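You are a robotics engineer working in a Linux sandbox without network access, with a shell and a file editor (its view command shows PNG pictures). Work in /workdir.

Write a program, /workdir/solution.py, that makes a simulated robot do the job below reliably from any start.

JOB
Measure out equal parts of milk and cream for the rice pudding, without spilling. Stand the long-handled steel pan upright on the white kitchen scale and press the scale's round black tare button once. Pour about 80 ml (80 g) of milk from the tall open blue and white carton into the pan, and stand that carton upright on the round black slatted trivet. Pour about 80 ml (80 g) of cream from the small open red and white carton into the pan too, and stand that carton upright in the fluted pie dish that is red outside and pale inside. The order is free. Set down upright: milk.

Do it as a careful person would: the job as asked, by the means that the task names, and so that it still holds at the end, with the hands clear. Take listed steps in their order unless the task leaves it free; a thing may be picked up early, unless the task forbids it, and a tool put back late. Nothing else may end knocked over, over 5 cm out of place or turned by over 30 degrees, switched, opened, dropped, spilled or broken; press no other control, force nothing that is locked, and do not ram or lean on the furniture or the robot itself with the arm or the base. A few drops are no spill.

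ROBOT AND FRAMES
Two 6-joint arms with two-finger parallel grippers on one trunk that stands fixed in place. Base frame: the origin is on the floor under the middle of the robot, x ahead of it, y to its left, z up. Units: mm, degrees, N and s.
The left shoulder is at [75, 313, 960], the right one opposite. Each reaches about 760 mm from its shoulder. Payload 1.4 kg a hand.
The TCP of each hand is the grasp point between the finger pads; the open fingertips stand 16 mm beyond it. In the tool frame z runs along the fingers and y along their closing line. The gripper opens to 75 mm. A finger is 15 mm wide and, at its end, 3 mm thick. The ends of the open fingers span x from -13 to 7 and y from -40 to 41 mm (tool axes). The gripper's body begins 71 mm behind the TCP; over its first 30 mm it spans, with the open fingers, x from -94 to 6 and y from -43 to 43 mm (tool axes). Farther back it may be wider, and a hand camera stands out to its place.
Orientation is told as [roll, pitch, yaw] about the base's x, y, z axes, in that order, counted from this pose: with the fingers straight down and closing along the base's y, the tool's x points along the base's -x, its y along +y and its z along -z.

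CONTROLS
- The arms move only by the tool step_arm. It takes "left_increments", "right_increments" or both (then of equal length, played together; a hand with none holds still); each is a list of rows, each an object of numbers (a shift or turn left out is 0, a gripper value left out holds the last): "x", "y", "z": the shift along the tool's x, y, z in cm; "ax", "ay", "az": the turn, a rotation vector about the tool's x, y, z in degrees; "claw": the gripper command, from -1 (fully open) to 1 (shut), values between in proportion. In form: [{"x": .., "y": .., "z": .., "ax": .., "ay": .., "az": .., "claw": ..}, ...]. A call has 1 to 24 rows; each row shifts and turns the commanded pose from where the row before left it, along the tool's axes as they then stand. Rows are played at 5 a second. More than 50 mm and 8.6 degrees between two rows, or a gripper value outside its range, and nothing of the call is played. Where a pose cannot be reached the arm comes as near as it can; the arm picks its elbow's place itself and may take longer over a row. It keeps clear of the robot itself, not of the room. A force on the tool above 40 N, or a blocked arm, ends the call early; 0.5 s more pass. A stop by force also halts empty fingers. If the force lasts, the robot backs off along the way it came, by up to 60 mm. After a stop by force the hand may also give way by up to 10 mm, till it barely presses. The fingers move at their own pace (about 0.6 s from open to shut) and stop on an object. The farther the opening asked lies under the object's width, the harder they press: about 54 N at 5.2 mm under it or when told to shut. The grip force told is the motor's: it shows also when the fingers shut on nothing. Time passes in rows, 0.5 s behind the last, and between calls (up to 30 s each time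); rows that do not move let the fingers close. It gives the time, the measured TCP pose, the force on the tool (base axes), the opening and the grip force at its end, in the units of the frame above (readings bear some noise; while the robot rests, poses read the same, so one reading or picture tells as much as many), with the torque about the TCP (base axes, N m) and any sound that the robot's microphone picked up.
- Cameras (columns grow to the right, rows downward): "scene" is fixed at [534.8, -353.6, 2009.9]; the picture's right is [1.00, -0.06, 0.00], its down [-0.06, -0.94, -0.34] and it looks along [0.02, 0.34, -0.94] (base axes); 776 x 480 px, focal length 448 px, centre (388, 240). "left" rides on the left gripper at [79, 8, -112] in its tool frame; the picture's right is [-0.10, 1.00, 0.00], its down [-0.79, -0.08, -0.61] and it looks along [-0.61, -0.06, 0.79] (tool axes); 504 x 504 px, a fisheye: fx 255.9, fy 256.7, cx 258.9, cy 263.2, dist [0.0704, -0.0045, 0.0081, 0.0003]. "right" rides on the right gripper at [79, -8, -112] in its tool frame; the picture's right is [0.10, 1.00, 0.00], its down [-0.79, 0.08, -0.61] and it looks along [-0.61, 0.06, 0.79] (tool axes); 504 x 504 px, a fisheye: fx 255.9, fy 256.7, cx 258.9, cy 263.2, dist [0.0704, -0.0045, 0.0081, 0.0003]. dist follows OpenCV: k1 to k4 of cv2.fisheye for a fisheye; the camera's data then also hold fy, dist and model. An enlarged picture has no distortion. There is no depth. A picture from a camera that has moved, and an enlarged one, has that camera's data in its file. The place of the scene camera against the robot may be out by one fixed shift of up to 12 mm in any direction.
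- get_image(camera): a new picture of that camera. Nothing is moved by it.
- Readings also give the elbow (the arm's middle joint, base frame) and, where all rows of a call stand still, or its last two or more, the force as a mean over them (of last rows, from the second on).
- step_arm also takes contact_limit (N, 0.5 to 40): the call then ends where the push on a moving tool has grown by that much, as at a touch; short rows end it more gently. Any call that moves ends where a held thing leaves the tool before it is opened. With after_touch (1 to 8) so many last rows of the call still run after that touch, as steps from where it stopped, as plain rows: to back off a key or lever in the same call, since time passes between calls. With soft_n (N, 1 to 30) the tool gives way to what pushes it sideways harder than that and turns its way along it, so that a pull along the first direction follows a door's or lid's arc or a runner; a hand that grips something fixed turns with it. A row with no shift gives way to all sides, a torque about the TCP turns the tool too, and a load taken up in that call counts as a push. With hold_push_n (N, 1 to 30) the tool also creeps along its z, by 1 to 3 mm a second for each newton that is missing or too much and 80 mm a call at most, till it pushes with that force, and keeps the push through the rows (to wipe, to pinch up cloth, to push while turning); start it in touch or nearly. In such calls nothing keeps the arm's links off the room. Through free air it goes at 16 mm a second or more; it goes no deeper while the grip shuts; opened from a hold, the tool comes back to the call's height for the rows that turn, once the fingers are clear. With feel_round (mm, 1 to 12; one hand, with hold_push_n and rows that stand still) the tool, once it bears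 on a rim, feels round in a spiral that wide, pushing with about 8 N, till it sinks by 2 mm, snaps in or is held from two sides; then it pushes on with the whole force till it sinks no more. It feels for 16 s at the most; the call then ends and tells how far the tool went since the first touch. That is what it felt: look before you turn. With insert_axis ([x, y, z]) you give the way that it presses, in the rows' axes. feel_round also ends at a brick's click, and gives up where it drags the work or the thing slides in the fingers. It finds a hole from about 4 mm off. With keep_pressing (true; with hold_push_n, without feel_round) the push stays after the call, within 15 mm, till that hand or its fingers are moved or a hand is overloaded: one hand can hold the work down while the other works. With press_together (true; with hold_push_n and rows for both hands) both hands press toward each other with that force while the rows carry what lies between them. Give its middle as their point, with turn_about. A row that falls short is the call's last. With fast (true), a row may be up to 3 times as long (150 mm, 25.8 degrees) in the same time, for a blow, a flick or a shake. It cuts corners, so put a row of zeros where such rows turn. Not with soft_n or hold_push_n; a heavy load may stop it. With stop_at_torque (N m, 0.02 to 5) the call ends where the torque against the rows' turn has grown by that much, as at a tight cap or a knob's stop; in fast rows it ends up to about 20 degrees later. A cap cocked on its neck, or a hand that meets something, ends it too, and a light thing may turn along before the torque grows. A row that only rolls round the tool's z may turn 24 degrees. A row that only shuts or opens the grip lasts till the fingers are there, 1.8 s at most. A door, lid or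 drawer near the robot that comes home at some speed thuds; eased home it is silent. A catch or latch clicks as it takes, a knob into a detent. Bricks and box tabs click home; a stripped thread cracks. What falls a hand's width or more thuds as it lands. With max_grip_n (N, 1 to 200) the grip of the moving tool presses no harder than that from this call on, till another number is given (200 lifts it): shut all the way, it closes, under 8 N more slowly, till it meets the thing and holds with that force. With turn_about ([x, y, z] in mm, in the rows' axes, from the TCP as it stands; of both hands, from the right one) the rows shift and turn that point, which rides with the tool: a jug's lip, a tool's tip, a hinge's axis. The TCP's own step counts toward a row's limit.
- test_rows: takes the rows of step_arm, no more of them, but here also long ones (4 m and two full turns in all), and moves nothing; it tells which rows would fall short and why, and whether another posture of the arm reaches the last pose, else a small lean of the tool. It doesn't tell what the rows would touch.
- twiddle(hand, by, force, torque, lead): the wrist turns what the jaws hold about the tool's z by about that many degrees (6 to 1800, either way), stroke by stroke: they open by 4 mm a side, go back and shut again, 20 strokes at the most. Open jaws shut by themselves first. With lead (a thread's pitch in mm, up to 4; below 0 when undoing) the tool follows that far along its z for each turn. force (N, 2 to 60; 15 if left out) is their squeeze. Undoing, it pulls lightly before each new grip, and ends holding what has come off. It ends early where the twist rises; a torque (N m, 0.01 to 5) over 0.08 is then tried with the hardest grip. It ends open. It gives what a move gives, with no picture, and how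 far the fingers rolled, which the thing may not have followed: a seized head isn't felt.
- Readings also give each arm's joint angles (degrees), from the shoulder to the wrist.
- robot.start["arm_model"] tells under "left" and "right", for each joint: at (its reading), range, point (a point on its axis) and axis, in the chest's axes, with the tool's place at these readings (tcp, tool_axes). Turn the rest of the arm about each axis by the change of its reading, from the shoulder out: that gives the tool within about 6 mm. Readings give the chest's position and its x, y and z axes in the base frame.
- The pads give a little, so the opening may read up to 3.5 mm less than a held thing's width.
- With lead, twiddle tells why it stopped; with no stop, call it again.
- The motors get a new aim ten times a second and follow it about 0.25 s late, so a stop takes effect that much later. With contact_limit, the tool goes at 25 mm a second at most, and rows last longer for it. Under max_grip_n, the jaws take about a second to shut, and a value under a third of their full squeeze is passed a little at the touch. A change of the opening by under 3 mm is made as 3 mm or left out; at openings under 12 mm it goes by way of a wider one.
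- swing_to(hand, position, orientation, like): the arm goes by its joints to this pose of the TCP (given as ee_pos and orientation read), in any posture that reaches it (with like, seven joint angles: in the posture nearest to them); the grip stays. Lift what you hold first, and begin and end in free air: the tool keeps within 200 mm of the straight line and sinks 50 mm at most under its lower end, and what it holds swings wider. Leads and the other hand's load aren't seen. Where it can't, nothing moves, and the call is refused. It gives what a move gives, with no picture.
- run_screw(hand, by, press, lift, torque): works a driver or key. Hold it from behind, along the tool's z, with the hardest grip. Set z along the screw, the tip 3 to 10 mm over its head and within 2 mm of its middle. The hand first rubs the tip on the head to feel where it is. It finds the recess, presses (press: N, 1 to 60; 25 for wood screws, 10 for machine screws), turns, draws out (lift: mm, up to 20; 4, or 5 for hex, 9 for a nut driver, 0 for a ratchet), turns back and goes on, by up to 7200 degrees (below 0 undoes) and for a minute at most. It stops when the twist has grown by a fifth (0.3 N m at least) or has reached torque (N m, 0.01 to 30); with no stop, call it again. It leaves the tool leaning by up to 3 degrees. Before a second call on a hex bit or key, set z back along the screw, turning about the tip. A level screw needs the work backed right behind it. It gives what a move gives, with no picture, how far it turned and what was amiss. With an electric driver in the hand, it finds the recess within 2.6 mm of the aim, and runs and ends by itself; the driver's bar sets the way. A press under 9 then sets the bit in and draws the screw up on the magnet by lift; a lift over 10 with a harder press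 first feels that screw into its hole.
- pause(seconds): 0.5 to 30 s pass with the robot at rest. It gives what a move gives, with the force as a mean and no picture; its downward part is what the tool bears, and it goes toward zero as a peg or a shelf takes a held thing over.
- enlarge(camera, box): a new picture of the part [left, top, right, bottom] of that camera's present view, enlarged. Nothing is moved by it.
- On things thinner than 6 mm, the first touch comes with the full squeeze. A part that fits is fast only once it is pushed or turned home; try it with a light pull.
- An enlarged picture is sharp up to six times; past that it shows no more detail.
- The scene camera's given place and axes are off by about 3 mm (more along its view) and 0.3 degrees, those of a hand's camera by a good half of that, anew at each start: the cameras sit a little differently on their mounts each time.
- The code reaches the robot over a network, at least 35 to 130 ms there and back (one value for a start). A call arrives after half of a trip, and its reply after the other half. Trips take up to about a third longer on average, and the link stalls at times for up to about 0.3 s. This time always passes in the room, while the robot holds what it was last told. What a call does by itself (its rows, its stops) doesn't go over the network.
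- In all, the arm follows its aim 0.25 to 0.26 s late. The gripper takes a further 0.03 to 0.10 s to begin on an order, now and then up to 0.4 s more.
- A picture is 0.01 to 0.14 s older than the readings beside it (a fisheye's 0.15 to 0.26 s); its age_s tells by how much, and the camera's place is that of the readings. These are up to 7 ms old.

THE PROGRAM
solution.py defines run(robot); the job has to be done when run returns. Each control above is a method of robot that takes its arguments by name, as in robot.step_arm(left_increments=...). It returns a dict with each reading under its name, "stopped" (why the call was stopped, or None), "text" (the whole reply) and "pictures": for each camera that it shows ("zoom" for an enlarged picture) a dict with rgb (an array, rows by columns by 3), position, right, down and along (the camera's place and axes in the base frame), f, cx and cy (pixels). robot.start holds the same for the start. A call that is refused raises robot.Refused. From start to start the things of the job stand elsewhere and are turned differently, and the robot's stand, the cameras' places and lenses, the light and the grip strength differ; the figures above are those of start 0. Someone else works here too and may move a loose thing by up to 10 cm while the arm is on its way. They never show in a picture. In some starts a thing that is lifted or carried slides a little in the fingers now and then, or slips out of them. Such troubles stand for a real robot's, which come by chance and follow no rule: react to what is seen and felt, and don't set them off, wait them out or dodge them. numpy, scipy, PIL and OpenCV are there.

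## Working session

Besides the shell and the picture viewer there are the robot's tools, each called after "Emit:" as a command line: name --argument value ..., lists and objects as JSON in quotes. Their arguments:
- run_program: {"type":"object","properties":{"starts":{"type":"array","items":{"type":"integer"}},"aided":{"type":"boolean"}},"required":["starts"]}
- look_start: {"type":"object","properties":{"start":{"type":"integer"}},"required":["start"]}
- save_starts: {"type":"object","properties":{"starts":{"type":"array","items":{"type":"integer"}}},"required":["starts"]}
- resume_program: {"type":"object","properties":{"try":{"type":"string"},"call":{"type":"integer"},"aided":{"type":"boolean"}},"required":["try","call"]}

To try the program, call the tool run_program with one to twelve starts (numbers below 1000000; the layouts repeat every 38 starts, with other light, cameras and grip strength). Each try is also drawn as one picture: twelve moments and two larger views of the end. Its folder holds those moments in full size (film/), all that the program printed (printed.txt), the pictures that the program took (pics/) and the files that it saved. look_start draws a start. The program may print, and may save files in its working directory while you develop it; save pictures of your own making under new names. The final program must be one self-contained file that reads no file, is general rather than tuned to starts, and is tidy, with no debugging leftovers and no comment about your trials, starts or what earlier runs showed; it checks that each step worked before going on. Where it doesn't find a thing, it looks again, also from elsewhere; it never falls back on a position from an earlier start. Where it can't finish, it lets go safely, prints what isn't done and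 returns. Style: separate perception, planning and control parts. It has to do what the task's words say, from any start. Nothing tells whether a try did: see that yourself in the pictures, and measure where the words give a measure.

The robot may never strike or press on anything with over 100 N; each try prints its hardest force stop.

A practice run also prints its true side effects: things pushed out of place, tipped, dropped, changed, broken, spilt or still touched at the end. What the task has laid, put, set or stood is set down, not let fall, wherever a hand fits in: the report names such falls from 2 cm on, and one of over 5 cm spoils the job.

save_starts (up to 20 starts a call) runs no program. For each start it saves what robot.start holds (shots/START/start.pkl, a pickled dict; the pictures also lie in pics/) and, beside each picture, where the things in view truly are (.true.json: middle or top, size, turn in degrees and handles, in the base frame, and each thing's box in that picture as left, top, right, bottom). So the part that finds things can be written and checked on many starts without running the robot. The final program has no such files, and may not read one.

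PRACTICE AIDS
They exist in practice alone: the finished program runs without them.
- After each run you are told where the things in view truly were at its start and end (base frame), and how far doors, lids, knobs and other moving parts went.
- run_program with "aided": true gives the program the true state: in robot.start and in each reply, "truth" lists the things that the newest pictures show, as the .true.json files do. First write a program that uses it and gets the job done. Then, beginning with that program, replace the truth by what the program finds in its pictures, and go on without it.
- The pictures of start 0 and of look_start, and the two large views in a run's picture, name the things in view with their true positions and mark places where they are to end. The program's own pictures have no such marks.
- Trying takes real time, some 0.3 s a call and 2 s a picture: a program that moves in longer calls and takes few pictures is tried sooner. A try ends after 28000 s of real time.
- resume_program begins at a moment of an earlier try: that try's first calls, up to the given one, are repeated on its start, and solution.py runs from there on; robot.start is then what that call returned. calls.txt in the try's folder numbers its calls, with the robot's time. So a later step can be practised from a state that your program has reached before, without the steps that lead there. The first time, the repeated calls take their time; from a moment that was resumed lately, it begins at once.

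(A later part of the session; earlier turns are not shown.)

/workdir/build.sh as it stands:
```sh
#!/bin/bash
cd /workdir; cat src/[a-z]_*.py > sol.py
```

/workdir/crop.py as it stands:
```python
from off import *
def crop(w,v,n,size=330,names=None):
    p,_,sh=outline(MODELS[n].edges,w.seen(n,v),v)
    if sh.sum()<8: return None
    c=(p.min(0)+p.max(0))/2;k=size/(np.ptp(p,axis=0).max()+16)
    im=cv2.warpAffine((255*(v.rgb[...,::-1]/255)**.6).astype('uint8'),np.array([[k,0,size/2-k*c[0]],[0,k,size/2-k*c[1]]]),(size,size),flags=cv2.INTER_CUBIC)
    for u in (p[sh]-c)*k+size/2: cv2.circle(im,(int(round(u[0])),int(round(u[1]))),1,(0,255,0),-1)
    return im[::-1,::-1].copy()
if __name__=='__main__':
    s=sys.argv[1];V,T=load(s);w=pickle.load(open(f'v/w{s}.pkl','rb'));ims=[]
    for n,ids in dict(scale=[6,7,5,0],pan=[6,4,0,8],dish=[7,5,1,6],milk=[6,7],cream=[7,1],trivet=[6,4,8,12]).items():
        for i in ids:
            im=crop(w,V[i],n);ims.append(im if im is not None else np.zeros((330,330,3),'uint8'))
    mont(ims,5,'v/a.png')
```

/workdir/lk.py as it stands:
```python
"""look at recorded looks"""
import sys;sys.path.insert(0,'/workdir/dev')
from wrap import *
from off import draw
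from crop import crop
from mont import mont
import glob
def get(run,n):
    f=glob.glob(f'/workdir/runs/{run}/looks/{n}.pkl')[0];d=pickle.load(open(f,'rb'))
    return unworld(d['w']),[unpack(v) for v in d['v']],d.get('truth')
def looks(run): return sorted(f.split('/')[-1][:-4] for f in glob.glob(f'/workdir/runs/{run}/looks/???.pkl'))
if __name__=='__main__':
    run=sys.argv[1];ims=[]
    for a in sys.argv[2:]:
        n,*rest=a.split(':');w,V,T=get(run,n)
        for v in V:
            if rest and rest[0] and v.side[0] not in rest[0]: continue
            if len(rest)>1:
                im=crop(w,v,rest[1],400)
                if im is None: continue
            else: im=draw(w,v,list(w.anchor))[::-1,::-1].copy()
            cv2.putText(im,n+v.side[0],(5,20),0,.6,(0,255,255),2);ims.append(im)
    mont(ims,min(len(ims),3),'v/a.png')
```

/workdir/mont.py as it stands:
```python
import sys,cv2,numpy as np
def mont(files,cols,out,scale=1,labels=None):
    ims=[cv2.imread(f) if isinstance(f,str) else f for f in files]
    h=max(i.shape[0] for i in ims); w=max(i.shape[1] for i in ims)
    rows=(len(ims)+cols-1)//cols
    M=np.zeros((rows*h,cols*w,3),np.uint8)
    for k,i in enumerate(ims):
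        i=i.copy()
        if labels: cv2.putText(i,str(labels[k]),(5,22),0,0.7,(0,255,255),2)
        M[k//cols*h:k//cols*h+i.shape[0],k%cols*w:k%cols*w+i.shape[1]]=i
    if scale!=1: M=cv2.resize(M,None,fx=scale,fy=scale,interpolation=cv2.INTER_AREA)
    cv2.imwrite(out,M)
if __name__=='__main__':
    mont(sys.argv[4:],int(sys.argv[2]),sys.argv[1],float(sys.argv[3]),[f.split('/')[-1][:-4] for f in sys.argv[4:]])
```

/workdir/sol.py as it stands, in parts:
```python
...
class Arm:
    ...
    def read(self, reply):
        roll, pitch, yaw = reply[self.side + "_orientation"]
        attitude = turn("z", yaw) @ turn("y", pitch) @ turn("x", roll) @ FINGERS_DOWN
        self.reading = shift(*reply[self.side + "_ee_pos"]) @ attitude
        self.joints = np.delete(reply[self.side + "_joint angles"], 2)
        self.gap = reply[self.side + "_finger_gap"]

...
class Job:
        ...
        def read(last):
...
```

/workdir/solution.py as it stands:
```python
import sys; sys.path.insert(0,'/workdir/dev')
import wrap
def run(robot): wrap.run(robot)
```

```bash
cd /workdir; cat src/a_geometry.py | cut -c1-125; sed -n 110,232p src/c_perception.py; cat src/d_display.py | cut -c1-125; python3 -m pyflakes sol.py 2>&1 | head
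```

```text
"""Measure milk and cream into a pan on a kitchen scale.

Units are mm, degrees, N and g. A pose is a 4 x 4 matrix, or a stack of them.
The parts are: geometry, models of the things, perception, planning, control
and the job itself.
"""
import collections
import contextlib
import functools
import itertools

import cv2
import numpy as np
from scipy.optimize import least_squares
from scipy.sparse import csr_matrix
from scipy.sparse.csgraph import dijkstra
from scipy.spatial import ConvexHull, cKDTree
from scipy.spatial.distance import cdist
from scipy.spatial.transform import Rotation


class Trouble(Exception):
    """A step of the job cannot be done."""


class Setback(Trouble):
    """A step has gone wrong in a way that another try may put right."""


class Lost(Setback):
    """The thing that is named is not where it was thought to be."""


# ---------------------------------------------------------------------------
# Geometry
# ---------------------------------------------------------------------------

SIDES = ("left", "right")
UP = np.array([0.0, 0.0, 1.0])
COUNTER = 900.0
UPPER_ARM, FOREARM, WRIST = 264.0, (245.0, 60.0), 74.0
STIFFNESS = np.array([80.0, 80.0, 80.0, 10.0, 10.0, 10.0])  # N m for each radian that a joint gives
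OPENING = 75.0


def other(side):
    return SIDES[1 - SIDES.index(side)]


def table(*axes):
    """All combinations of the given values, as one array for each."""
    return [part.ravel() for part in np.meshgrid(*axes, indexing="ij")]


def shift(x=0.0, y=0.0, z=0.0):
    offset = np.stack(np.broadcast_arrays(x, y, z), -1)
    pose = np.tile(np.eye(4), offset.shape[:-1] + (1, 1))
    pose[..., :3, 3] = offset
    return pose


def turn(axis, degrees):
    """Rotation about the axis "x", "y" or "z"."""
    angle = np.radians(degrees)
    i, j = {"x": (1, 2), "y": (2, 0), "z": (0, 1)}[axis]
    pose = np.tile(np.eye(4), np.shape(angle) + (1, 1))
    pose[..., i, i] = pose[..., j, j] = np.cos(angle)
    pose[..., j, i] = np.sin(angle)
    pose[..., i, j] = -np.sin(angle)
    return pose


def to_pose(vector):
    """Pose from a position and a rotation vector."""
    pose = shift(*vector[:3])
    pose[:3, :3] = cv2.Rodrigues(np.radians(vector[3:6]))[0]
    return pose


def to_vector(pose):
    return np.r_[pose[:3, 3], Rotation.from_matrix(pose[:3, :3]).as_rotvec(degrees=True)]


def inverse(pose):
    return np.linalg.inv(pose)


def carry(pose, points):
    """Points given in the frame of a pose, in the frame outside it."""
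    return points @ np.swapaxes(pose[..., :3, :3], -1, -2) + pose[..., None, :3, 3]


def length(vectors):
    return np.sqrt(np.sum(np.square(vectors), -1))


def heading(vector):
    return np.degrees(np.arctan2(vector[..., 1], vector[..., 0]))


def wrap(degrees):
    return (degrees + 180.0) % 360.0 - 180.0


def lean(pose):
    return np.degrees(np.arccos(np.clip(pose[..., 2, 2], -1, 1)))


def upright(pose, height):
    """A pose set straight, with its foot at a height."""
    return shift(*pose[:2, 3], height) @ turn("z", heading(pose[:3, 0]))


def between(start, end, parts):
    return start + np.multiply.outer(parts, end - start)


LEVEL_TOOL = turn("y", 90.0)
WRIST_TO_TCP = shift(44.0, 0.0, 166.3)
LENS, FINGERTIP = np.array([79.0, 0.0, -112.0]), np.array([4.0, 0.0, 16.0])


def hand_pose(x=0.0, y=0.0, z=0.0, yaw=0.0, dip=0.0, roll=0.0):
    """The tool at a place, heading for yaw and pointing down by dip."""
    return shift(x, y, z) @ turn("z", yaw) @ turn("y", dip) @ turn("x", roll) @ LEVEL_TOOL


def hand_state(tool):
    """The six values from which hand_pose makes a tool pose."""
    attitude = Rotation.from_matrix((tool @ LEVEL_TOOL.T)[:3, :3])
    return np.r_[tool[:3, 3], attitude.as_euler("ZYX", degrees=True)]


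def arm_frames(side, joints):
    """Shoulder, elbow, forearm end, wrist and tool frames, by the readings."""
    sign = -1.0 if side == "left" else 1.0
    q = np.moveaxis(np.asarray(joints, float), -1, 0)
    shoulder = shift(60.0, -300.0 * sign, 960.0) @ turn("z", sign * q[0]) @ shift(20.0)
    elbow = shoulder @ turn("y", q[1]) @ shift(z=UPPER_ARM) @ turn("y", q[2] - 90.0)
    forearm = elbow @ shift(FOREARM[0], 0.0, FOREARM[1]) @ turn("y", q[3])
    wrist = forearm @ shift(WRIST) @ turn("z", sign * (90.0 - q[4])) @ turn("x", sign * q[5])
    return shoulder, elbow, forearm, wrist, wrist @ LEVEL_TOOL @ WRIST_TO_TCP


def arm_joints(side, tool):
    """Joint angles for tool poses, NaN where they are out of reach."""
    sign = -1.0 if side == "left" else 1.0
    wrist = shift(-60.0, 300.0 * sign, -960.0) @ tool @ inverse(LEVEL_TOOL @ WRIST_TO_TCP)
    swing = heading(wrist[..., :3, 3])
    m = turn("z", -swing) @ wrist
    pitch = np.arctan2(-m[..., 2, 0], m[..., 0, 0])
    yaw = np.degrees(np.arcsin(np.clip(m[..., 1, 0], -1, 1)))
    roll = np.degrees(np.arctan2(-m[..., 1, 2], m[..., 1, 1]))
    out = m[..., 0, 3] - 20.0 - WRIST * np.cos(pitch)
    up = m[..., 2, 3] + WRIST * np.sin(pitch)
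    lower = np.hypot(*FOREARM)
    cosine = (out ** 2 + up ** 2 - UPPER_ARM ** 2 - lower ** 2) / (2 * UPPER_ARM * lower)
    bend = np.arccos(np.where(abs(cosine) <= 1, cosine, np.nan))
    q2 = np.degrees(np.arctan2(out, up) - np.arctan2(lower * np.sin(bend), UPPER_ARM + lower * cosine))
    q3 = np.degrees(bend + np.arctan2(FOREARM[1], FOREARM[0]))
    q4 = wrap(np.degrees(pitch) - q2 - q3 + 90.0)
    return np.stack([sign * swing, q2, q3, q4, 90.0 - sign * yaw, sign * roll], -1)


def give(side, joints, point):
    """The degrees by which the joints give under each newton of weight at a point in the tool's frame."""
    nudged = arm_frames(side, joints[..., None, :] + 0.01 * np.eye(7, 6))[-1]
    heights = carry(nudged, point[None])[..., 0, 2] / 1000.0
    return np.degrees((heights[..., 6:] - heights[..., :6]) / np.radians(0.01) / STIFFNESS)


FINGER_EDGE = between(np.array([-14.0, 0.0, 0.0]), np.array([-40.0, 0.0, -25.0]), np.linspace(0.0, 1.0, 30))
FINGER_BALLS = 32
COARSE_BALLS = np.r_[0:32:4, 15, 31:54]


def hand_balls(gap):
    """Balls as rows of middle and radius that cover the gripper, its fingers first."""
    finger = []
    for z, count in ((12.0, 2), (0.0, 3), (-14.0, 3), (-30.0, 4), (-50.0, 4)):
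        radius = 5.6 - 0.1 * z
        finger += [(x, gap / 2 + radius - 1, z, radius) for x in np.linspace(7 - radius, z - 28 + radius, count)]
    body = [(x, y, -85.0, 18.0) for x in (-78.0, -44.0, -10.0) for y in (-28.0, 0.0, 28.0)]
    rest = [(-44, 0, -122, 35), (-44, 0, -166, 42), (10, 0, -120, 16), (45, 0, -120, 14), (79, 0, -120, 21)]
    return np.vstack([finger, np.multiply(finger, (1, -1, 1, 1)), body, rest])


def place_balls(pose, balls):
    middles = carry(pose, balls[:, :3])
    return np.concatenate([middles, np.broadcast_to(balls[:, 3:], middles.shape[:-1] + (1,))], -1)


def arm_balls(frames, gap):
    """Balls that cover an arm with the given frames, from the fingers to the elbow."""
    _, elbow, forearm, _, tool = frames
    links = np.array([(x, 0, FOREARM[1], 36) for x in (200, 160, 120, 80, 40)] + [(0, 0, 10, 55)], float)
    return np.concatenate([place_balls(tool, hand_balls(gap)),
                           place_balls(forearm, np.array([(0.0, 0, 0, 45), (WRIST, 0, 25, 42)])),
                           place_balls(elbow, links)], -2)


def ball_distance(points, balls):
    """Distance from points to the nearest of some balls."""
    return (cdist(points.reshape(-1, 3), balls[:, :3]) - balls[:, 3]).min(1).reshape(points.shape[:-1])
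            return ramp(blue / red, 1.3, 1.8) * ramp(blue, 35.0, 55.0)
        if name == "pale":
            return ramp(green, 70.0, 120.0) * ramp(green / red, 0.55, 0.7)
        neutral = ramp(-red / green, -1.4, -1.22)
        return neutral * ramp(-green, -220.0, -140.0) if name == "grey" else neutral


class World:
    """Estimates of the arms' errors and of the things' poses, with their covariance.

    An arm has six joint offsets, a shift of its base and an error of its
    camera's mount. A thing has a pose: in the base frame, or in the frame of
    the tool that holds it.
    """

    ARM_SPREAD = [0.7, 0.7, 0.7, 4.0, 2.0, 3.0, 20.0, 6.0, 5.0, 1.5, 1.5, 1.5, 0.17, 0.17, 0.17]
    ARM_DRIFT = [0.08, 0.1, 0.1, 0.18, 0.14, 0.14] + [0.0] * 9
    RESTING = [8.0, 8.0, 0.3, 0.1, 0.1, 5.0]
    GRIPPED = [5.0, 2.5, 5.0, 3.0, 6.0, 3.0]
    ASLANT = [8.0, 8.0, 8.0, 6.0, 6.0, 6.0]

    def __init__(self):
        self.slots = {side: np.arange(15) + 15 * k for k, side in enumerate(SIDES)}
        self.slots.update({name: np.arange(6) + 30 + 6 * k for k, name in enumerate(MODELS)})
        self.mean = np.zeros(30 + 6 * len(MODELS))
        self.covariance = np.diag(np.square(self.ARM_SPREAD * 2 + self.RESTING * len(MODELS)))
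        self.anchor, self.holder = {}, {}

    def part(self, name, state=None):
        return (self.mean if state is None else state)[self.slots[name]]

    def frames(self, side, joints, state=None):
        """The true frames of an arm at the given readings."""
        error = self.part(side, state)
        return [shift(*error[6:9]) @ frame for frame in arm_frames(side, joints + error[:6])]

    def tool(self, side, joints, state=None):
        return self.frames(side, joints, state)[-1]

    def joints(self, side, tool):
        """The readings at which the tool truly has the given poses."""
        error = self.part(side)
        return arm_joints(side, shift(*-error[6:9]) @ tool) - error[:6]

    def camera(self, view, state=None):
        error = to_pose(self.part(view.side, state)[9:])
        return self.tool(view.side, view.joints[view.side], state) @ error @ view.mount

    def pose(self, name, state=None):
        """A thing's pose in the base frame, or in the tool's frame if it is held."""
        error = to_pose(self.part(name, state))
        pose = error @ self.anchor[name]
        if name not in self.holder:
            pose[:3, 3] = self.anchor[name][:3, 3] + error[:3, 3]
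        return pose

    def frame(self, name, view, state=None):
        """The frame in which a thing's pose is given, at the time of a view."""
        side = self.holder.get(name)
        return self.tool(side, view.joints[side], state) if side else np.eye(4)

    def placed(self, name, view, state=None):
        """A thing's pose in the base frame at the time of a view."""
        return self.frame(name, view, state) @ self.pose(name, state)

    def seen(self, name, view, state=None):
        """A thing's pose in the frame of a view's camera."""
        return inverse(self.camera(view, state)) @ self.placed(name, view, state)

    def resting(self):
        return [name for name in self.anchor if name not in self.holder]

    def covered(self, name):
        """Whether another thing stands on this one."""
        feet = [self.pose(thing)[None, :3, 3] - 3.0 * UP for thing in self.resting()]
        return any(MODELS[name].distance(self.pose(name), foot)[0] < 0.0 for foot in feet)

    def copy(self):
        twin = World()
        twin.adopt(self)
        return twin

    def adopt(self, twin):
        self.mean, self.covariance = twin.mean.copy(), twin.covariance.copy()
        self.anchor, self.holder = dict(twin.anchor), dict(twin.holder)

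    def put(self, name, pose, holder=None, spread=None):
        """Start a new estimate of a thing's pose."""
        slot = self.slots[name]
        self.anchor[name], self.mean[slot] = pose, 0.0
        self.covariance[slot] = self.covariance[:, slot] = 0.0
        self.covariance[slot, slot] = np.square(spread or (self.GRIPPED if holder else self.RESTING))
        self.holder.pop(name, None)
        if holder:
            self.holder[name] = holder

    def drift(self):
        """Allow for the arms' errors changing with posture and load, and for things shifting."""
        for name, slot in self.slots.items():
            spread = self.ARM_DRIFT if name in SIDES else self.GRIPPED if name in self.holder else self.RESTING
            self.covariance[slot, slot] += np.square(spread) * (1.0 if name in SIDES else 0.05)

    def slope(self, function, state, slots):
        """Value of a function of the state, and its slope in the given entries."""
        value = function(state)
        steps = 0.01 * np.eye(len(state))[slots]
        return value, np.stack([function(state + step) - value for step in steps], -1) / 0.01

    def refine(self, state, measures):
        """One robust Gauss-Newton step; measures are (slots, slope, error, weight)."""
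        information = np.linalg.inv(self.covariance)
        pull = information @ (self.mean - state)
        for slots, slope, error, weight in measures:
            information[np.ix_(slots, slots)] += slope.T @ (slope * weight[:, None])
            pull[slots] += slope.T @ (weight * error)
        covariance = np.linalg.inv(information)
        return state + covariance @ pull, (covariance + covariance.T) / 2


def features(view):
    """The rays to the distinct spots of a picture, and the words that describe them."""
    grey = (16.0 * np.sqrt(view.rgb.mean(2))).clip(0, 255).astype(np.uint8)
    sift = cv2.SIFT_create(1200, contrastThreshold=0.015)


# The figures 0 to 9 and the "g" of the scale's display, in cells of FONT_CELL mm.
FONT = (
    "                                                                                                               ",
    "   ++++.      .+.     .+##+.    .++++.       .++.  +######+    .+++.  .########.  .+##+.    .++++.             ",
    "  ######.   .###+    .######+  .######+     .###.  #######+   .+####. .########. .######+  .######.            ",
    " +##..##+  +####+    ##+  +##  ###..###     ####.  ##+       .##. +##  ..   +##  ##+  +##. ###..##+            ",
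    " ##+  .##  ++ +#+    ++.  .##. ++.  .##.   +#+##.  ##+       ##.            ##.  ##+  .##..##.  .##.  .###+.## ",
    " ##.  .##.    +#+         +##       +##   .## ##.  ##++++.   ##. ..        +#+   ##+  +## .##.  .##. .###+#### ",
    ".##.  .##.    +#+        .##+    .++##.   ##. ##.  #######+ .##+####.     .##.   .###+##. .##+  .##. +##   ### ",
    ".##.   ##.    +#+       +##+     .###+   +#+  ##.  ###..###..###++###     ##+     +#####.  ###++###+ ##+   +## ",
    ".##.   ##.    +##      +##+       .+### .##   ##.  ..   .##+.##+  .##.   .##.    ##+  +##. .####+##. ##+   .## ",
    " ##.  .##.    +##     +##+          .##++##+++###+       ##+.##.   ##.   +##    .##.   ##+   ... ##. ##+   .## ",
    " ##+  .##     +##    +##.     .+#.   ##++#########.++.  .##+ ##+   ##.   ##+    .##.   ##+  .   .##  ###   +## ",
    " +##..##+   ..+##.. .###+++++..###..+##.      ##. .###..###. +##..+##   .##.     ##+  +##. ###..##+  +##+.+### ",
    "  ######.  +#######+.########. +######+       ##.  +######.   +#####.   .##.     .######+  .######    +####+## ",
    "   ++++.   ++++++++. ++++++++.  .++++.        .+.   .++++.     .+++.    .++       .++++.    .++++      ... .## ",
    "                                                                                                     .++   +## ",
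    "                                                                                                     .##+.+##. ",
    "                                                                                                      .#####.  ",
    "                                                                                                        ..     ",
)
FONT_CELL, FONT_ZOOM = 1.22, 3
GLYPHS = np.split(cv2.resize(np.float32([[" .+#".index(cell) for cell in row] for row in FONT]), None,
                             fx=FONT_ZOOM, fy=FONT_ZOOM), 10 * FONT_ZOOM * np.arange(1, 11), axis=1)


def display_ink(world, view, size):
    """The display seen square on at the font's scale, as the share of light that the ink takes."""
    down, right = (np.mgrid[:28 * FONT_ZOOM, :60 * FONT_ZOOM] / FONT_ZOOM - [[[14]], [[30]]]) * FONT_CELL * size
    points = DISPLAY - np.dstack([down, right, 0 * down])
    pixels = view.pixels(carry(world.seen("scale", view), points))
    return ink(sample(cv2.GaussianBlur(view.rgb.mean(2, np.float32), (0, 0), 1.0), pixels), 4 * FONT_ZOOM + 1)


def read_display(world, view):
    """The grams that the display shows, or None if it is not legible."""
    readings = []
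    for count, size in ((1, 1.0), (2, 1.0), (3, 0.915)):
        display = display_ink(world, view, size)
        fits = [cv2.matchTemplate(display, glyph, cv2.TM_CCOEFF_NORMED)[FONT_ZOOM:9 * FONT_ZOOM] for glyph in GLYPHS]
        columns = (22.5 - 5 * count) * FONT_ZOOM + np.arange(-3.5 * FONT_ZOOM, 3.6 * FONT_ZOOM)
        slots = [np.array([fit[:, (columns + 10 * k * FONT_ZOOM).astype(int)] for fit in fits[:10]])
                 for k in range(count)]
        unit = fits[10][:, (columns + (10 * count + 5) * FONT_ZOOM).astype(int)]
        total = unit + sum(slot.max(0) for slot in slots)
        row, column = np.unravel_index(total.argmax(), total.shape)
        figures = [slot[:, row, column] for slot in slots]
        value = int("".join(str(figure.argmax()) for figure in figures))
        clarity = min(unit[row, column], *(figure.max() for figure in figures))
        if clarity > 0.66 and len(str(value)) == count:
            left = int(columns[column])
            dash = display[row + 9 * FONT_ZOOM:row + 10 * FONT_ZOOM, left - 4 * FONT_ZOOM:left - FONT_ZOOM]
            negative = count < 3 and dash.min(1).max() > 0.5 * np.percentile(display, 97)
            readings.append((total.max() - 0.66 * count, -value if negative else value))
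    return max(readings)[1] if readings else None
python3.13: No module named pyflakes
```

```bash
cd /workdir; python3 lk.py 044_start403 342:r:cream 346:r:cream 350:r:cream 346:l:cream 346:r 350:r; grep -c 'Dcre\[[^]]* -\?1[0-9]\.[0-9] *\].*rel\|Dmil\[[^]]* -\?1[0-9]\.[0-9] *\].*rel' runs/0[34]*/log.txt | grep -v ':0'; grep ' grip ' runs/044_start403/log.txt
```

```text
runs/031_start215/log.txt:1
runs/031_start220/log.txt:1
runs/044_start403/log.txt:4
 31  35.7   grip 2.9 left (-48 -41 61|-48 34 12)
137 198.2   grip 8.3 left (-4 0 130|0 6 0)
330 371.5   grip 7.6 right (-4 0 78|0 22 0)
370 423.9   grip 7.6 right (-4 0 78|0 22 0)
410 477.4   grip 8.9 right (-4 0 86|0 16 0)
```

View /workdir/v/a.png

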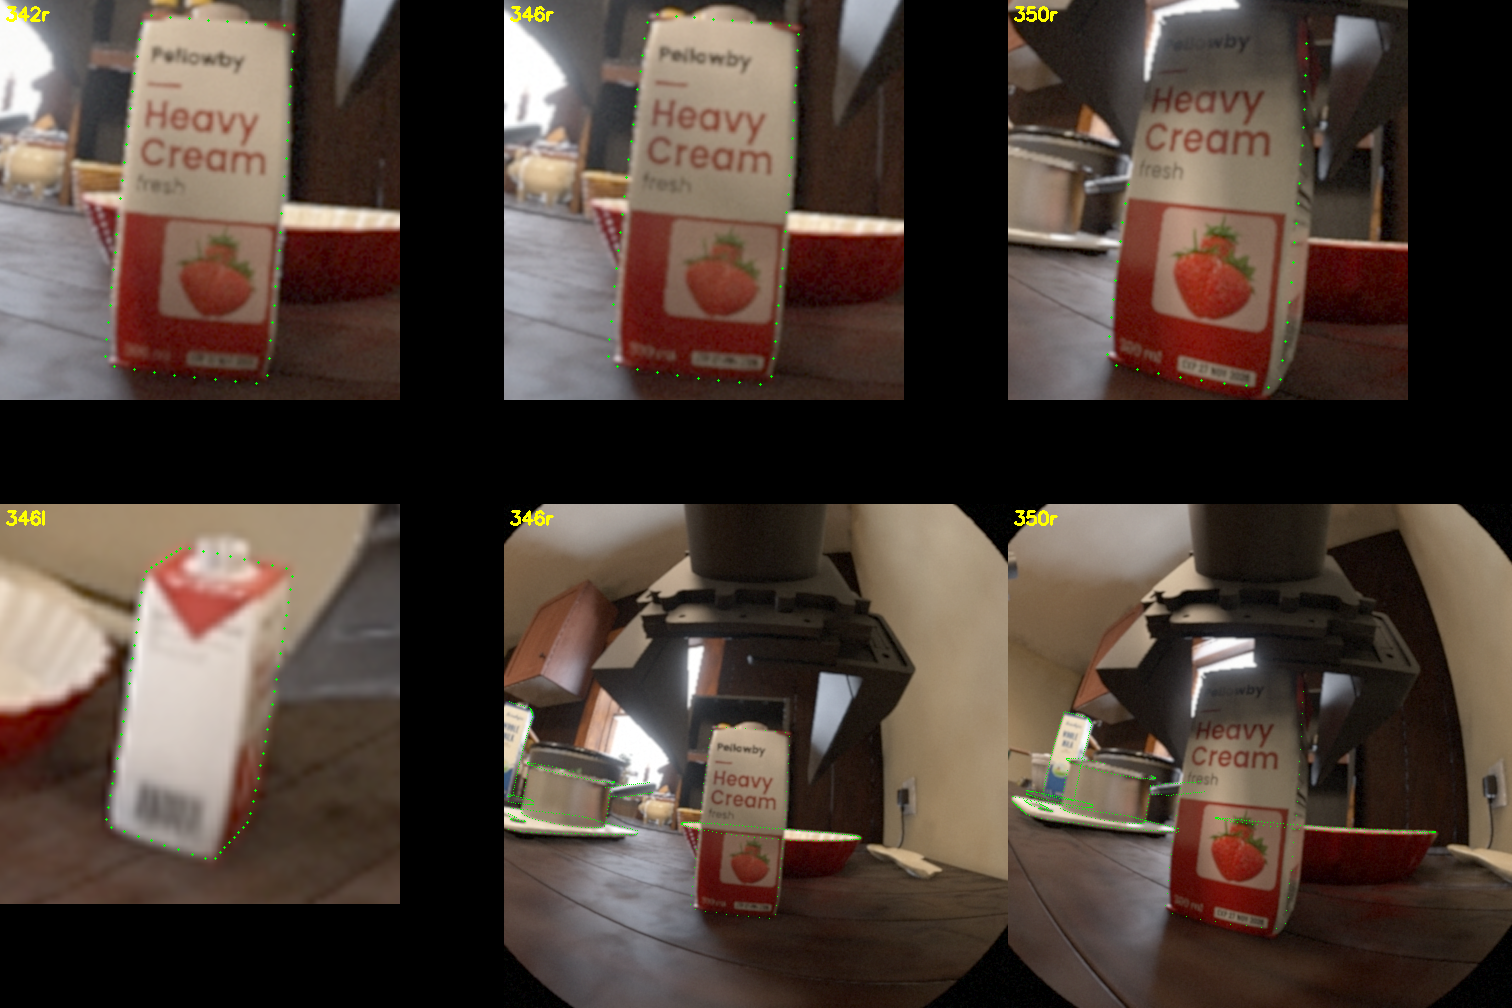

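```bash
cd /workdir && ./build.sh && cp sol.py solution.py && cmp sol.py solution.py && wc -l solution.py && python3 -c "import ast;ast.parse(open('solution.py').read())" && diff -rq src src_044; df -h /workdir | tail -1; free -m; ls
```

```text
2126 solution.py
/dev/vda        252G   24G   58G  30% /
               total        used        free      shared  buff/cache   available
Mem:            3984         446        2759          13        1074        3538
Swap:              0           0           0
__pycache__
bed.py
build.sh
cam1.py
cam2.py
cam3.py
cam4.py
cam5.py
cam6.py
cam7.py
cam8.py
chain.py
cmdoff.py
crop.py
crop2.py
dev
devsol.py
dry.py
e1.py
e10.py
e2.py
e3.py
e4.py
e5.py
e6.py
e7.py
e8.py
e9.py
ed.py
ed1.py
ed2.py
ed3.py
err1.py
est.py
f1.py
f10.py
f2.py
f3.py
f4.py
f5.py
f6.py
f7.py
f8.py
f9.py
feas.py
fin.py
fr.py
g1.py
g2.py
g3.py
g4.py
g5.py
g6.py
h1.py
h2.py
h3.py
h4.py
h5.py
h6.py
k0.py
lg.sh
lk.py
lk2.py
meas.py
mon.sh
mont.py
moves.py
o0.txt
o1.txt
ocr0.py
ocr1.py
ocr2.py
off.py
osc.py
p1.py
p2.py
pics
plan0.py
plan1.py
plan2.py
q1.py
q2.py
q3.py
q4.py
q5.py
q6.py
q7.py
q8.py
r1.py
r2.py
r3.py
r4.py
rs.sh
runs
sfm0.py
sfm1.py
sfm2.py
shape.py
shots
sim.py
sol.py
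solution.py
src
src_015
src_019
src_023
src_024
src_028
src_031
src_033
src_040
src_041
src_044
start0
summ.py
t1.py
t10.py
t11.py
t12.py
t13.py
t2.py
t3.py
t4.py
t5.py
t6.py
t7.py
t7b.py
t8.py
t9.py
v
```

```bash
cd /workdir && grep -n "open(\|np.load\|pickle\|imread\|imwrite\|truth\|os\.\b" solution.py | head -20; head -30 solution.py
```

```text
"""Measure milk and cream into a pan on a kitchen scale.

Units are mm, degrees, N and g. A pose is a 4 x 4 matrix, or a stack of them.
The parts are: geometry, models of the things, perception, planning, control
and the job itself.
"""
import collections
import contextlib
import functools
import itertools

import cv2
import numpy as np
from scipy.optimize import least_squares
from scipy.sparse import csr_matrix
from scipy.sparse.csgraph import dijkstra
from scipy.spatial import ConvexHull, cKDTree
from scipy.spatial.distance import cdist
from scipy.spatial.transform import Rotation


class Trouble(Exception):
    """A step of the job cannot be done."""


class Setback(Trouble):
    """A step has gone wrong in a way that another try may put right."""


class Lost(Setback):
```

Emit:
run_program --starts '[447,426,454,448,422,430,438,451]'

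```text
start 447: the program ran to its end; ended at 525 s after 501 calls; force stops 0; side effects: none; picture: runs/045_start447/film.png
truly, at the start (base frame, mm): milk pan middle [424.0, 227.0, 949.0], turned 85.0 degrees; kitchen scale pan top [588.0, -70.0, 918.0], turned -90.0 degrees; kitchen scale tare button middle [484.0, -125.0, 919.0], slid to -0.0 (shut 0.0, open 2.0); milk carton middle [603.0, 117.0, 1016.0], turned 175.0 degrees; trivet middle [615.0, 280.0, 909.0], turned -90.0 degrees; heavy cream carton middle [407.0, -275.0, 966.0], turned 145.0 degrees; pie dish middle [655.0, -340.0, 922.0], turned 178.0 degrees; dish cupboard drawer middle [596.0, -326.0, 779.0], slid to -0.0 (shut 0.0, open 465.0); lid middle [450.0, 600.0, 905.0], turned -90.0 degrees; cinnamon sugar jar middle [694.0, 420.0, 981.0], turned -90.0 degrees; kitchen scale middle [570.0, -70.0, 909.0], turned -90.0 degrees; right pantry cupboard door middle [401.0, 148.0, 510.0], turned to 0.0 degrees (shut 0.0, open 108.0); salt shaker middle [666.0, 556.0, 935.0], turned -90.0 degrees
truly, at the end (base frame, mm): milk pan middle [663.0, -64.0, 967.0], turned 7.0 degrees; kitchen scale tare button middle [484.0, -125.0, 919.0], slid to -0.0 (shut 0.0, open 2.0); milk carton middle [621.0, 290.0, 1034.0], turned 153.0 degrees; trivet middle [615.0, 280.0, 909.0], turned -90.0 degrees; heavy cream carton middle [622.0, -322.0, 973.0], turned 149.0 degrees; pie dish middle [655.0, -340.0, 922.0], turned 178.0 degrees; kitchen scale middle [570.0, -70.0, 909.0], turned -90.0 degrees
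truly, parts that move: kitchen scale tare button slides from 0 (shut) to 2 (open) mm: -0 at the start, -0 to 2 on the way, -0 at the end; dish cupboard drawer slides from 0 (shut) to 465 (open) mm: -0 at the start, -0 to -0 on the way, -0 at the end; right pantry cupboard door turns from 0 (shut) to 108 (open) degrees: 0 at the start, 0 to 0 on the way, 0 at the end; slow cooker dial turns from 0 (shut) to 180 (open) degrees: 0 at the start, 0 to 0 on the way, 0 at the end
Done: 80 g of milk and 80 g of cream are in the pan.

start 426: the program ran to its end; ended at 596 s after 559 calls; force stops 0; side effects: none; picture: runs/045_start426/film.png
truly, at the start (base frame, mm): milk pan middle [483.0, 325.0, 949.0], turned 90.0 degrees; kitchen scale pan top [588.0, -20.0, 918.0], turned -90.0 degrees; kitchen scale tare button middle [484.0, -75.0, 919.0], slid to -0.0 (shut 0.0, open 2.0); milk carton middle [655.0, 164.0, 1016.0], turned -89.0 degrees; trivet middle [615.0, 330.0, 909.0], turned -90.0 degrees; heavy cream carton middle [498.0, -328.0, 966.0], turned -159.0 degrees; pie dish middle [746.0, -300.0, 922.0], turned 84.0 degrees; dish cupboard drawer middle [596.0, -276.0, 779.0], slid to -0.0 (shut 0.0, open 465.0); lid middle [450.0, 650.0, 905.0], turned -90.0 degrees; kitchen scale middle [570.0, -20.0, 909.0], turned -90.0 degrees; right pantry cupboard door middle [401.0, 198.0, 510.0], turned to 0.0 degrees (shut 0.0, open 108.0); slow cooker dial middle [703.0, 350.0, 943.0], turned to 0.0 degrees (shut 0.0, open 180.0); cinnamon sugar jar middle [694.0, 470.0, 981.0], turned -90.0 degrees
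truly, at the end (base frame, mm): milk pan middle [662.0, -24.0, 967.0], turned -3.0 degrees; kitchen scale tare button middle [484.0, -75.0, 919.0], slid to -0.0 (shut 0.0, open 2.0); milk carton middle [618.0, 339.0, 1034.0], turned -60.0 degrees; trivet middle [620.0, 332.0, 909.0], turned -89.0 degrees; heavy cream carton middle [710.0, -293.0, 973.0], turned 168.0 degrees; pie dish middle [746.0, -300.0, 922.0], turned 84.0 degrees
truly, parts that move: kitchen scale tare button slides from 0 (shut) to 2 (open) mm: -0 at the start, -0 to 2 on the way, -0 at the end; dish cupboard drawer slides from 0 (shut) to 465 (open) mm: -0 at the start, -0 to -0 on the way, -0 at the end; right pantry cupboard door turns from 0 (shut) to 108 (open) degrees: 0 at the start, 0 to 0 on the way, 0 at the end; slow cooker dial turns from 0 (shut) to 180 (open) degrees: 0 at the start, 0 to 0 on the way, 0 at the end
Done: 80 g of milk and 78 g of cream are in the pan.

start 454: the program ran to its end; ended at 522 s after 478 calls; force stops 0; side effects: none; picture: runs/045_start454/film.png
truly, at the start (base frame, mm): milk pan middle [433.0, 325.0, 949.0], turned 90.0 degrees; kitchen scale pan top [538.0, -20.0, 918.0], turned -90.0 degrees; kitchen scale tare button middle [434.0, -75.0, 919.0], slid to -0.0 (shut 0.0, open 2.0); milk carton middle [595.0, 164.0, 1016.0], turned -168.0 degrees; trivet middle [565.0, 330.0, 909.0], turned -90.0 degrees; heavy cream carton middle [336.0, -190.0, 966.0], turned 14.0 degrees; pie dish middle [693.0, -297.0, 922.0], turned -178.0 degrees; lid middle [400.0, 650.0, 905.0], turned -90.0 degrees; lid middle [400.0, 750.0, 905.0], turned -90.0 degrees; salt shaker middle [616.0, 606.0, 935.0], turned -90.0 degrees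; cinnamon sugar jar middle [644.0, 470.0, 981.0], turned -90.0 degrees; slow cooker dial middle [653.0, 350.0, 943.0], turned to 0.0 degrees (shut 0.0, open 180.0); dish cupboard drawer middle [546.0, -276.0, 779.0], slid to -0.0 (shut 0.0, open 465.0)
truly, at the end (base frame, mm): milk pan middle [611.0, -27.0, 967.0], turned -2.0 degrees; kitchen scale tare button middle [434.0, -75.0, 919.0], slid to -0.0 (shut 0.0, open 2.0); milk carton middle [562.0, 336.0, 1034.0], turned -150.0 degrees; trivet middle [566.0, 330.0, 909.0], turned -90.0 degrees; heavy cream carton middle [690.0, -296.0, 973.0], turned 2.0 degrees; pie dish middle [693.0, -297.0, 922.0], turned -178.0 degrees; kitchen scale middle [520.0, -20.0, 909.0], turned -90.0 degrees; slow cooker dial middle [653.0, 350.0, 943.0], turned to 0.0 degrees (shut 0.0, open 180.0)
truly, parts that move: kitchen scale tare button slides from 0 (shut) to 2 (open) mm: -0 at the start, -0 to 2 on the way, -0 at the end; slow cooker dial turns from 0 (shut) to 180 (open) degrees: 0 at the start, 0 to 0 on the way, 0 at the end; dish cupboard drawer slides from 0 (shut) to 465 (open) mm: -0 at the start, -0 to -0 on the way, -0 at the end; dial turns from 0 (shut) to 355 (open) degrees: 0 at the start, 0 to 0 on the way, 0 at the end
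Done: 80 g of milk and 80 g of cream are in the pan.

start 448: the program ran to its end; ended at 664 s after 648 calls; force stops 0; side effects: none; picture: runs/045_start448/film.png
truly, at the start (base frame, mm): milk pan middle [583.0, 325.0, 949.0], turned 90.0 degrees; kitchen scale pan top [688.0, -20.0, 918.0], turned -90.0 degrees; kitchen scale tare button middle [584.0, -75.0, 919.0], slid to -0.0 (shut 0.0, open 2.0); milk carton middle [706.0, 186.0, 1016.0], turned 86.0 degrees; trivet middle [715.0, 330.0, 909.0], turned -90.0 degrees; heavy cream carton middle [519.0, -202.0, 966.0], turned 52.0 degrees; pie dish middle [792.0, -293.0, 922.0], turned 17.0 degrees; lid middle [550.0, 650.0, 905.0], turned -90.0 degrees; lid middle [550.0, 750.0, 905.0], turned -90.0 degrees; dish cupboard drawer middle [696.0, -276.0, 779.0], slid to -0.0 (shut 0.0, open 465.0); kitchen scale middle [670.0, -20.0, 909.0], turned -90.0 degrees; left pantry cupboard door middle [501.0, 648.0, 510.0], turned to 0.0 degrees (shut 0.0, open 108.0)
truly, at the end (base frame, mm): milk pan middle [750.0, -21.0, 967.0], turned -3.0 degrees; kitchen scale tare button middle [584.0, -75.0, 919.0], slid to -0.0 (shut 0.0, open 2.0); milk carton middle [716.0, 337.0, 1034.0], turned 105.0 degrees; trivet middle [715.0, 330.0, 909.0], turned -90.0 degrees; heavy cream carton middle [750.0, -293.0, 973.0], turned 89.0 degrees; pie dish middle [792.0, -293.0, 922.0], turned 17.0 degrees
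truly, parts that move: kitchen scale tare button slides from 0 (shut) to 2 (open) mm: -0 at the start, -0 to 2 on the way, -0 at the end; dish cupboard drawer slides from 0 (shut) to 465 (open) mm: -0 at the start, -0 to -0 on the way, -0 at the end; left pantry cupboard door turns from 0 (shut) to 108 (open) degrees: 0 at the start, 0 to 0 on the way, 0 at the end; slow cooker dial turns from 0 (shut) to 180 (open) degrees: 0 at the start, 0 to 0 on the way, 0 at the end
Done: 79 g of milk and 80 g of cream are in the pan.

start 422: the program ran to its end; ended at 519 s after 504 calls; force stops 0; side effects: none; picture: runs/045_start422/film.png
truly, at the start (base frame, mm): milk pan middle [483.0, 125.0, 949.0], turned 90.0 degrees; kitchen scale pan top [588.0, -220.0, 918.0], turned -90.0 degrees; kitchen scale tare button middle [484.0, -275.0, 919.0], slid to -0.0 (shut 0.0, open 2.0); milk carton middle [621.0, -64.0, 1016.0], turned 13.0 degrees; trivet middle [615.0, 130.0, 909.0], turned -90.0 degrees; heavy cream carton middle [460.0, -391.0, 966.0], turned 166.0 degrees; pie dish middle [735.0, -462.0, 922.0], turned 86.0 degrees; lid middle [450.0, 450.0, 905.0], turned -90.0 degrees; kitchen scale middle [570.0, -220.0, 909.0], turned -90.0 degrees; lid middle [450.0, 550.0, 905.0], turned -90.0 degrees; dish cupboard drawer middle [596.0, -476.0, 779.0], slid to -0.0 (shut 0.0, open 465.0); salt shaker middle [666.0, 406.0, 935.0], turned -90.0 degrees; cinnamon sugar jar middle [694.0, 270.0, 981.0], turned -90.0 degrees; left pantry cupboard door middle [401.0, 448.0, 510.0], turned to 0.0 degrees (shut 0.0, open 108.0); slow cooker dial middle [703.0, 150.0, 943.0], turned to 0.0 degrees (shut 0.0, open 180.0)
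truly, at the end (base frame, mm): milk pan middle [663.0, -218.0, 967.0], turned 2.0 degrees; kitchen scale tare button middle [484.0, -275.0, 919.0], slid to -0.0 (shut 0.0, open 2.0); milk carton middle [620.0, 125.0, 1034.0], turned 27.0 degrees; trivet middle [616.0, 130.0, 909.0], turned -90.0 degrees; heavy cream carton middle [701.0, -454.0, 973.0], turned 167.0 degrees; pie dish middle [735.0, -462.0, 922.0], turned 86.0 degrees; lid middle [450.0, 450.0, 905.0], turned -90.0 degrees; kitchen scale middle [570.0, -220.0, 909.0], turned -90.0 degrees; lid middle [450.0, 550.0, 905.0], turned -90.0 degrees
truly, parts that move: kitchen scale tare button slides from 0 (shut) to 2 (open) mm: -0 at the start, -0 to 2 on the way, -0 at the end; dish cupboard drawer slides from 0 (shut) to 465 (open) mm: -0 at the start, -0 to -0 on the way, -0 at the end; left pantry cupboard door turns from 0 (shut) to 108 (open) degrees: 0 at the start, 0 to 0 on the way, 0 at the end; slow cooker dial turns from 0 (shut) to 180 (open) degrees: 0 at the start, 0 to 0 on the way, 0 at the end
Done: 80 g of milk and 80 g of cream are in the pan.

start 430: the program ran to its end; ended at 542 s after 494 calls; force stops 0; side effects: none; picture: runs/045_start430/film.png
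truly, at the start (base frame, mm): milk pan middle [483.0, 325.0, 949.0], turned 90.0 degrees; kitchen scale pan top [588.0, -20.0, 918.0], turned -90.0 degrees; kitchen scale tare button middle [484.0, -75.0, 919.0], slid to -0.0 (shut 0.0, open 2.0); milk carton middle [618.0, 169.0, 1016.0], turned -155.0 degrees; trivet middle [615.0, 330.0, 909.0], turned -90.0 degrees; heavy cream carton middle [511.0, -262.0, 966.0], turned -68.0 degrees; pie dish middle [750.0, -289.0, 922.0], turned 179.0 degrees; lid middle [450.0, 750.0, 905.0], turned -90.0 degrees; dish cupboard drawer middle [596.0, -276.0, 779.0], slid to -0.0 (shut 0.0, open 465.0); salt shaker middle [666.0, 606.0, 935.0], turned -90.0 degrees; kitchen scale middle [570.0, -20.0, 909.0], turned -90.0 degrees; cinnamon sugar jar middle [694.0, 470.0, 981.0], turned -90.0 degrees; left pantry cupboard door middle [401.0, 648.0, 510.0], turned to 0.0 degrees (shut 0.0, open 108.0); slow cooker dial middle [703.0, 350.0, 943.0], turned to 0.0 degrees (shut 0.0, open 180.0); mixing bowl middle [711.0, 726.0, 974.0], turned -90.0 degrees; mesh strainer middle [670.0, 759.0, 1018.0], turned -38.0 degrees
truly, at the end (base frame, mm): milk pan middle [666.0, -28.0, 967.0], turned -4.0 degrees; kitchen scale tare button middle [484.0, -75.0, 919.0], slid to -0.0 (shut 0.0, open 2.0); milk carton middle [615.0, 343.0, 1034.0], turned 146.0 degrees; trivet middle [616.0, 330.0, 909.0], turned -90.0 degrees; heavy cream carton middle [714.0, -291.0, 973.0], turned -89.0 degrees; pie dish middle [750.0, -289.0, 922.0], turned 179.0 degrees
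truly, parts that move: kitchen scale tare button slides from 0 (shut) to 2 (open) mm: -0 at the start, -0 to 2 on the way, -0 at the end; dish cupboard drawer slides from 0 (shut) to 465 (open) mm: -0 at the start, -0 to -0 on the way, -0 at the end; left pantry cupboard door turns from 0 (shut) to 108 (open) degrees: 0 at the start, 0 to 0 on the way, 0 at the end; slow cooker dial turns from 0 (shut) to 180 (open) degrees: 0 at the start, 0 to 0 on the way, 0 at the end
Done: 81 g of milk and 81 g of cream are in the pan.

start 438: the program ran to its end; ended at 531 s after 502 calls; force stops 0; side effects: none; picture: runs/045_start438/film.png
truly, at the start (base frame, mm): milk pan middle [483.0, 225.0, 949.0], turned 90.0 degrees; kitchen scale pan top [588.0, -120.0, 918.0], turned -90.0 degrees; kitchen scale tare button middle [484.0, -175.0, 919.0], slid to -0.0 (shut 0.0, open 2.0); milk carton middle [628.0, 38.0, 1016.0], turned -13.0 degrees; trivet middle [615.0, 230.0, 909.0], turned -90.0 degrees; heavy cream carton middle [496.0, -290.0, 966.0], turned 24.0 degrees; pie dish middle [688.0, -351.0, 922.0], turned -180.0 degrees; lid middle [450.0, 550.0, 905.0], turned -90.0 degrees; dish cupboard drawer middle [596.0, -376.0, 779.0], slid to -0.0 (shut 0.0, open 465.0); kitchen scale middle [570.0, -120.0, 909.0], turned -90.0 degrees; lid middle [524.0, 333.0, 612.0], turned -88.0 degrees; lid middle [450.0, 650.0, 905.0], turned -90.0 degrees; cinnamon sugar jar middle [694.0, 370.0, 981.0], turned -90.0 degrees; slow cooker dial middle [703.0, 250.0, 943.0], turned to 0.0 degrees (shut 0.0, open 180.0); salt shaker middle [666.0, 506.0, 935.0], turned -90.0 degrees; right pantry cupboard door middle [401.0, 98.0, 510.0], turned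 to 0.0 degrees (shut 0.0, open 108.0)
truly, at the end (base frame, mm): milk pan middle [660.0, -110.0, 967.0], turned 10.0 degrees; kitchen scale tare button middle [484.0, -175.0, 919.0], slid to -0.0 (shut 0.0, open 2.0); milk carton middle [615.0, 243.0, 1034.0], turned -18.0 degrees; trivet middle [615.0, 230.0, 909.0], turned -90.0 degrees; heavy cream carton middle [656.0, -336.0, 973.0], turned -29.0 degrees; pie dish middle [688.0, -351.0, 922.0], turned -180.0 degrees; kitchen scale middle [570.0, -120.0, 909.0], turned -90.0 degrees; lid middle [450.0, 550.0, 905.0], turned -90.0 degrees
truly, parts that move: kitchen scale tare button slides from 0 (shut) to 2 (open) mm: -0 at the start, -0 to 2 on the way, -0 at the end; dish cupboard drawer slides from 0 (shut) to 465 (open) mm: -0 at the start, -0 to -0 on the way, -0 at the end; slow cooker dial turns from 0 (shut) to 180 (open) degrees: 0 at the start, 0 to 0 on the way, 0 at the end; right pantry cupboard door turns from 0 (shut) to 108 (open) degrees: 0 at the start, 0 to 0 on the way, 0 at the end
Done: 78 g of milk and 79 g of cream are in the pan.

start 451: the program ran to its end; ended at 540 s after 515 calls; force stops 0; side effects: none; picture: runs/045_start451/film.png
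truly, at the start (base frame, mm): milk pan middle [483.0, 325.0, 949.0], turned 90.0 degrees; kitchen scale pan top [588.0, -20.0, 918.0], turned -90.0 degrees; kitchen scale tare button middle [484.0, -75.0, 919.0], slid to -0.0 (shut 0.0, open 2.0); milk carton middle [649.0, 149.0, 1016.0], turned 177.0 degrees; trivet middle [615.0, 330.0, 909.0], turned -90.0 degrees; heavy cream carton middle [492.0, -290.0, 966.0], turned -93.0 degrees; pie dish middle [709.0, -264.0, 922.0], turned 90.0 degrees; lid middle [450.0, 650.0, 905.0], turned -90.0 degrees; lid middle [450.0, 750.0, 905.0], turned -90.0 degrees; dish cupboard drawer middle [596.0, -276.0, 779.0], slid to -0.0 (shut 0.0, open 465.0); salt shaker middle [666.0, 606.0, 935.0], turned -90.0 degrees; kitchen scale middle [570.0, -20.0, 909.0], turned -90.0 degrees; cinnamon sugar jar middle [694.0, 470.0, 981.0], turned -90.0 degrees; left pantry cupboard door middle [401.0, 648.0, 510.0], turned to 0.0 degrees (shut 0.0, open 108.0); slow cooker dial middle [703.0, 350.0, 943.0], turned to 0.0 degrees (shut 0.0, open 180.0); mixing bowl middle [711.0, 726.0, 974.0], turned -90.0 degrees
truly, at the end (base frame, mm): milk pan middle [661.0, -23.0, 967.0], turned -1.0 degrees; kitchen scale tare button middle [484.0, -75.0, 919.0], slid to -0.0 (shut 0.0, open 2.0); milk carton middle [620.0, 340.0, 1034.0], turned -138.0 degrees; trivet middle [617.0, 331.0, 909.0], turned -89.0 degrees; heavy cream carton middle [677.0, -256.0, 973.0], turned -114.0 degrees; pie dish middle [709.0, -264.0, 922.0], turned 90.0 degrees
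truly, parts that move: kitchen scale tare button slides from 0 (shut) to 2 (open) mm: -0 at the start, -0 to 2 on the way, -0 at the end; dish cupboard drawer slides from 0 (shut) to 465 (open) mm: -0 at the start, -0 to -0 on the way, -0 at the end; left pantry cupboard door turns from 0 (shut) to 108 (open) degrees: 0 at the start, 0 to 0 on the way, 0 at the end; slow cooker dial turns from 0 (shut) to 180 (open) degrees: 0 at the start, 0 to 0 on the way, 0 at the end
Done: 82 g of milk and 79 g of cream are in the pan.
```

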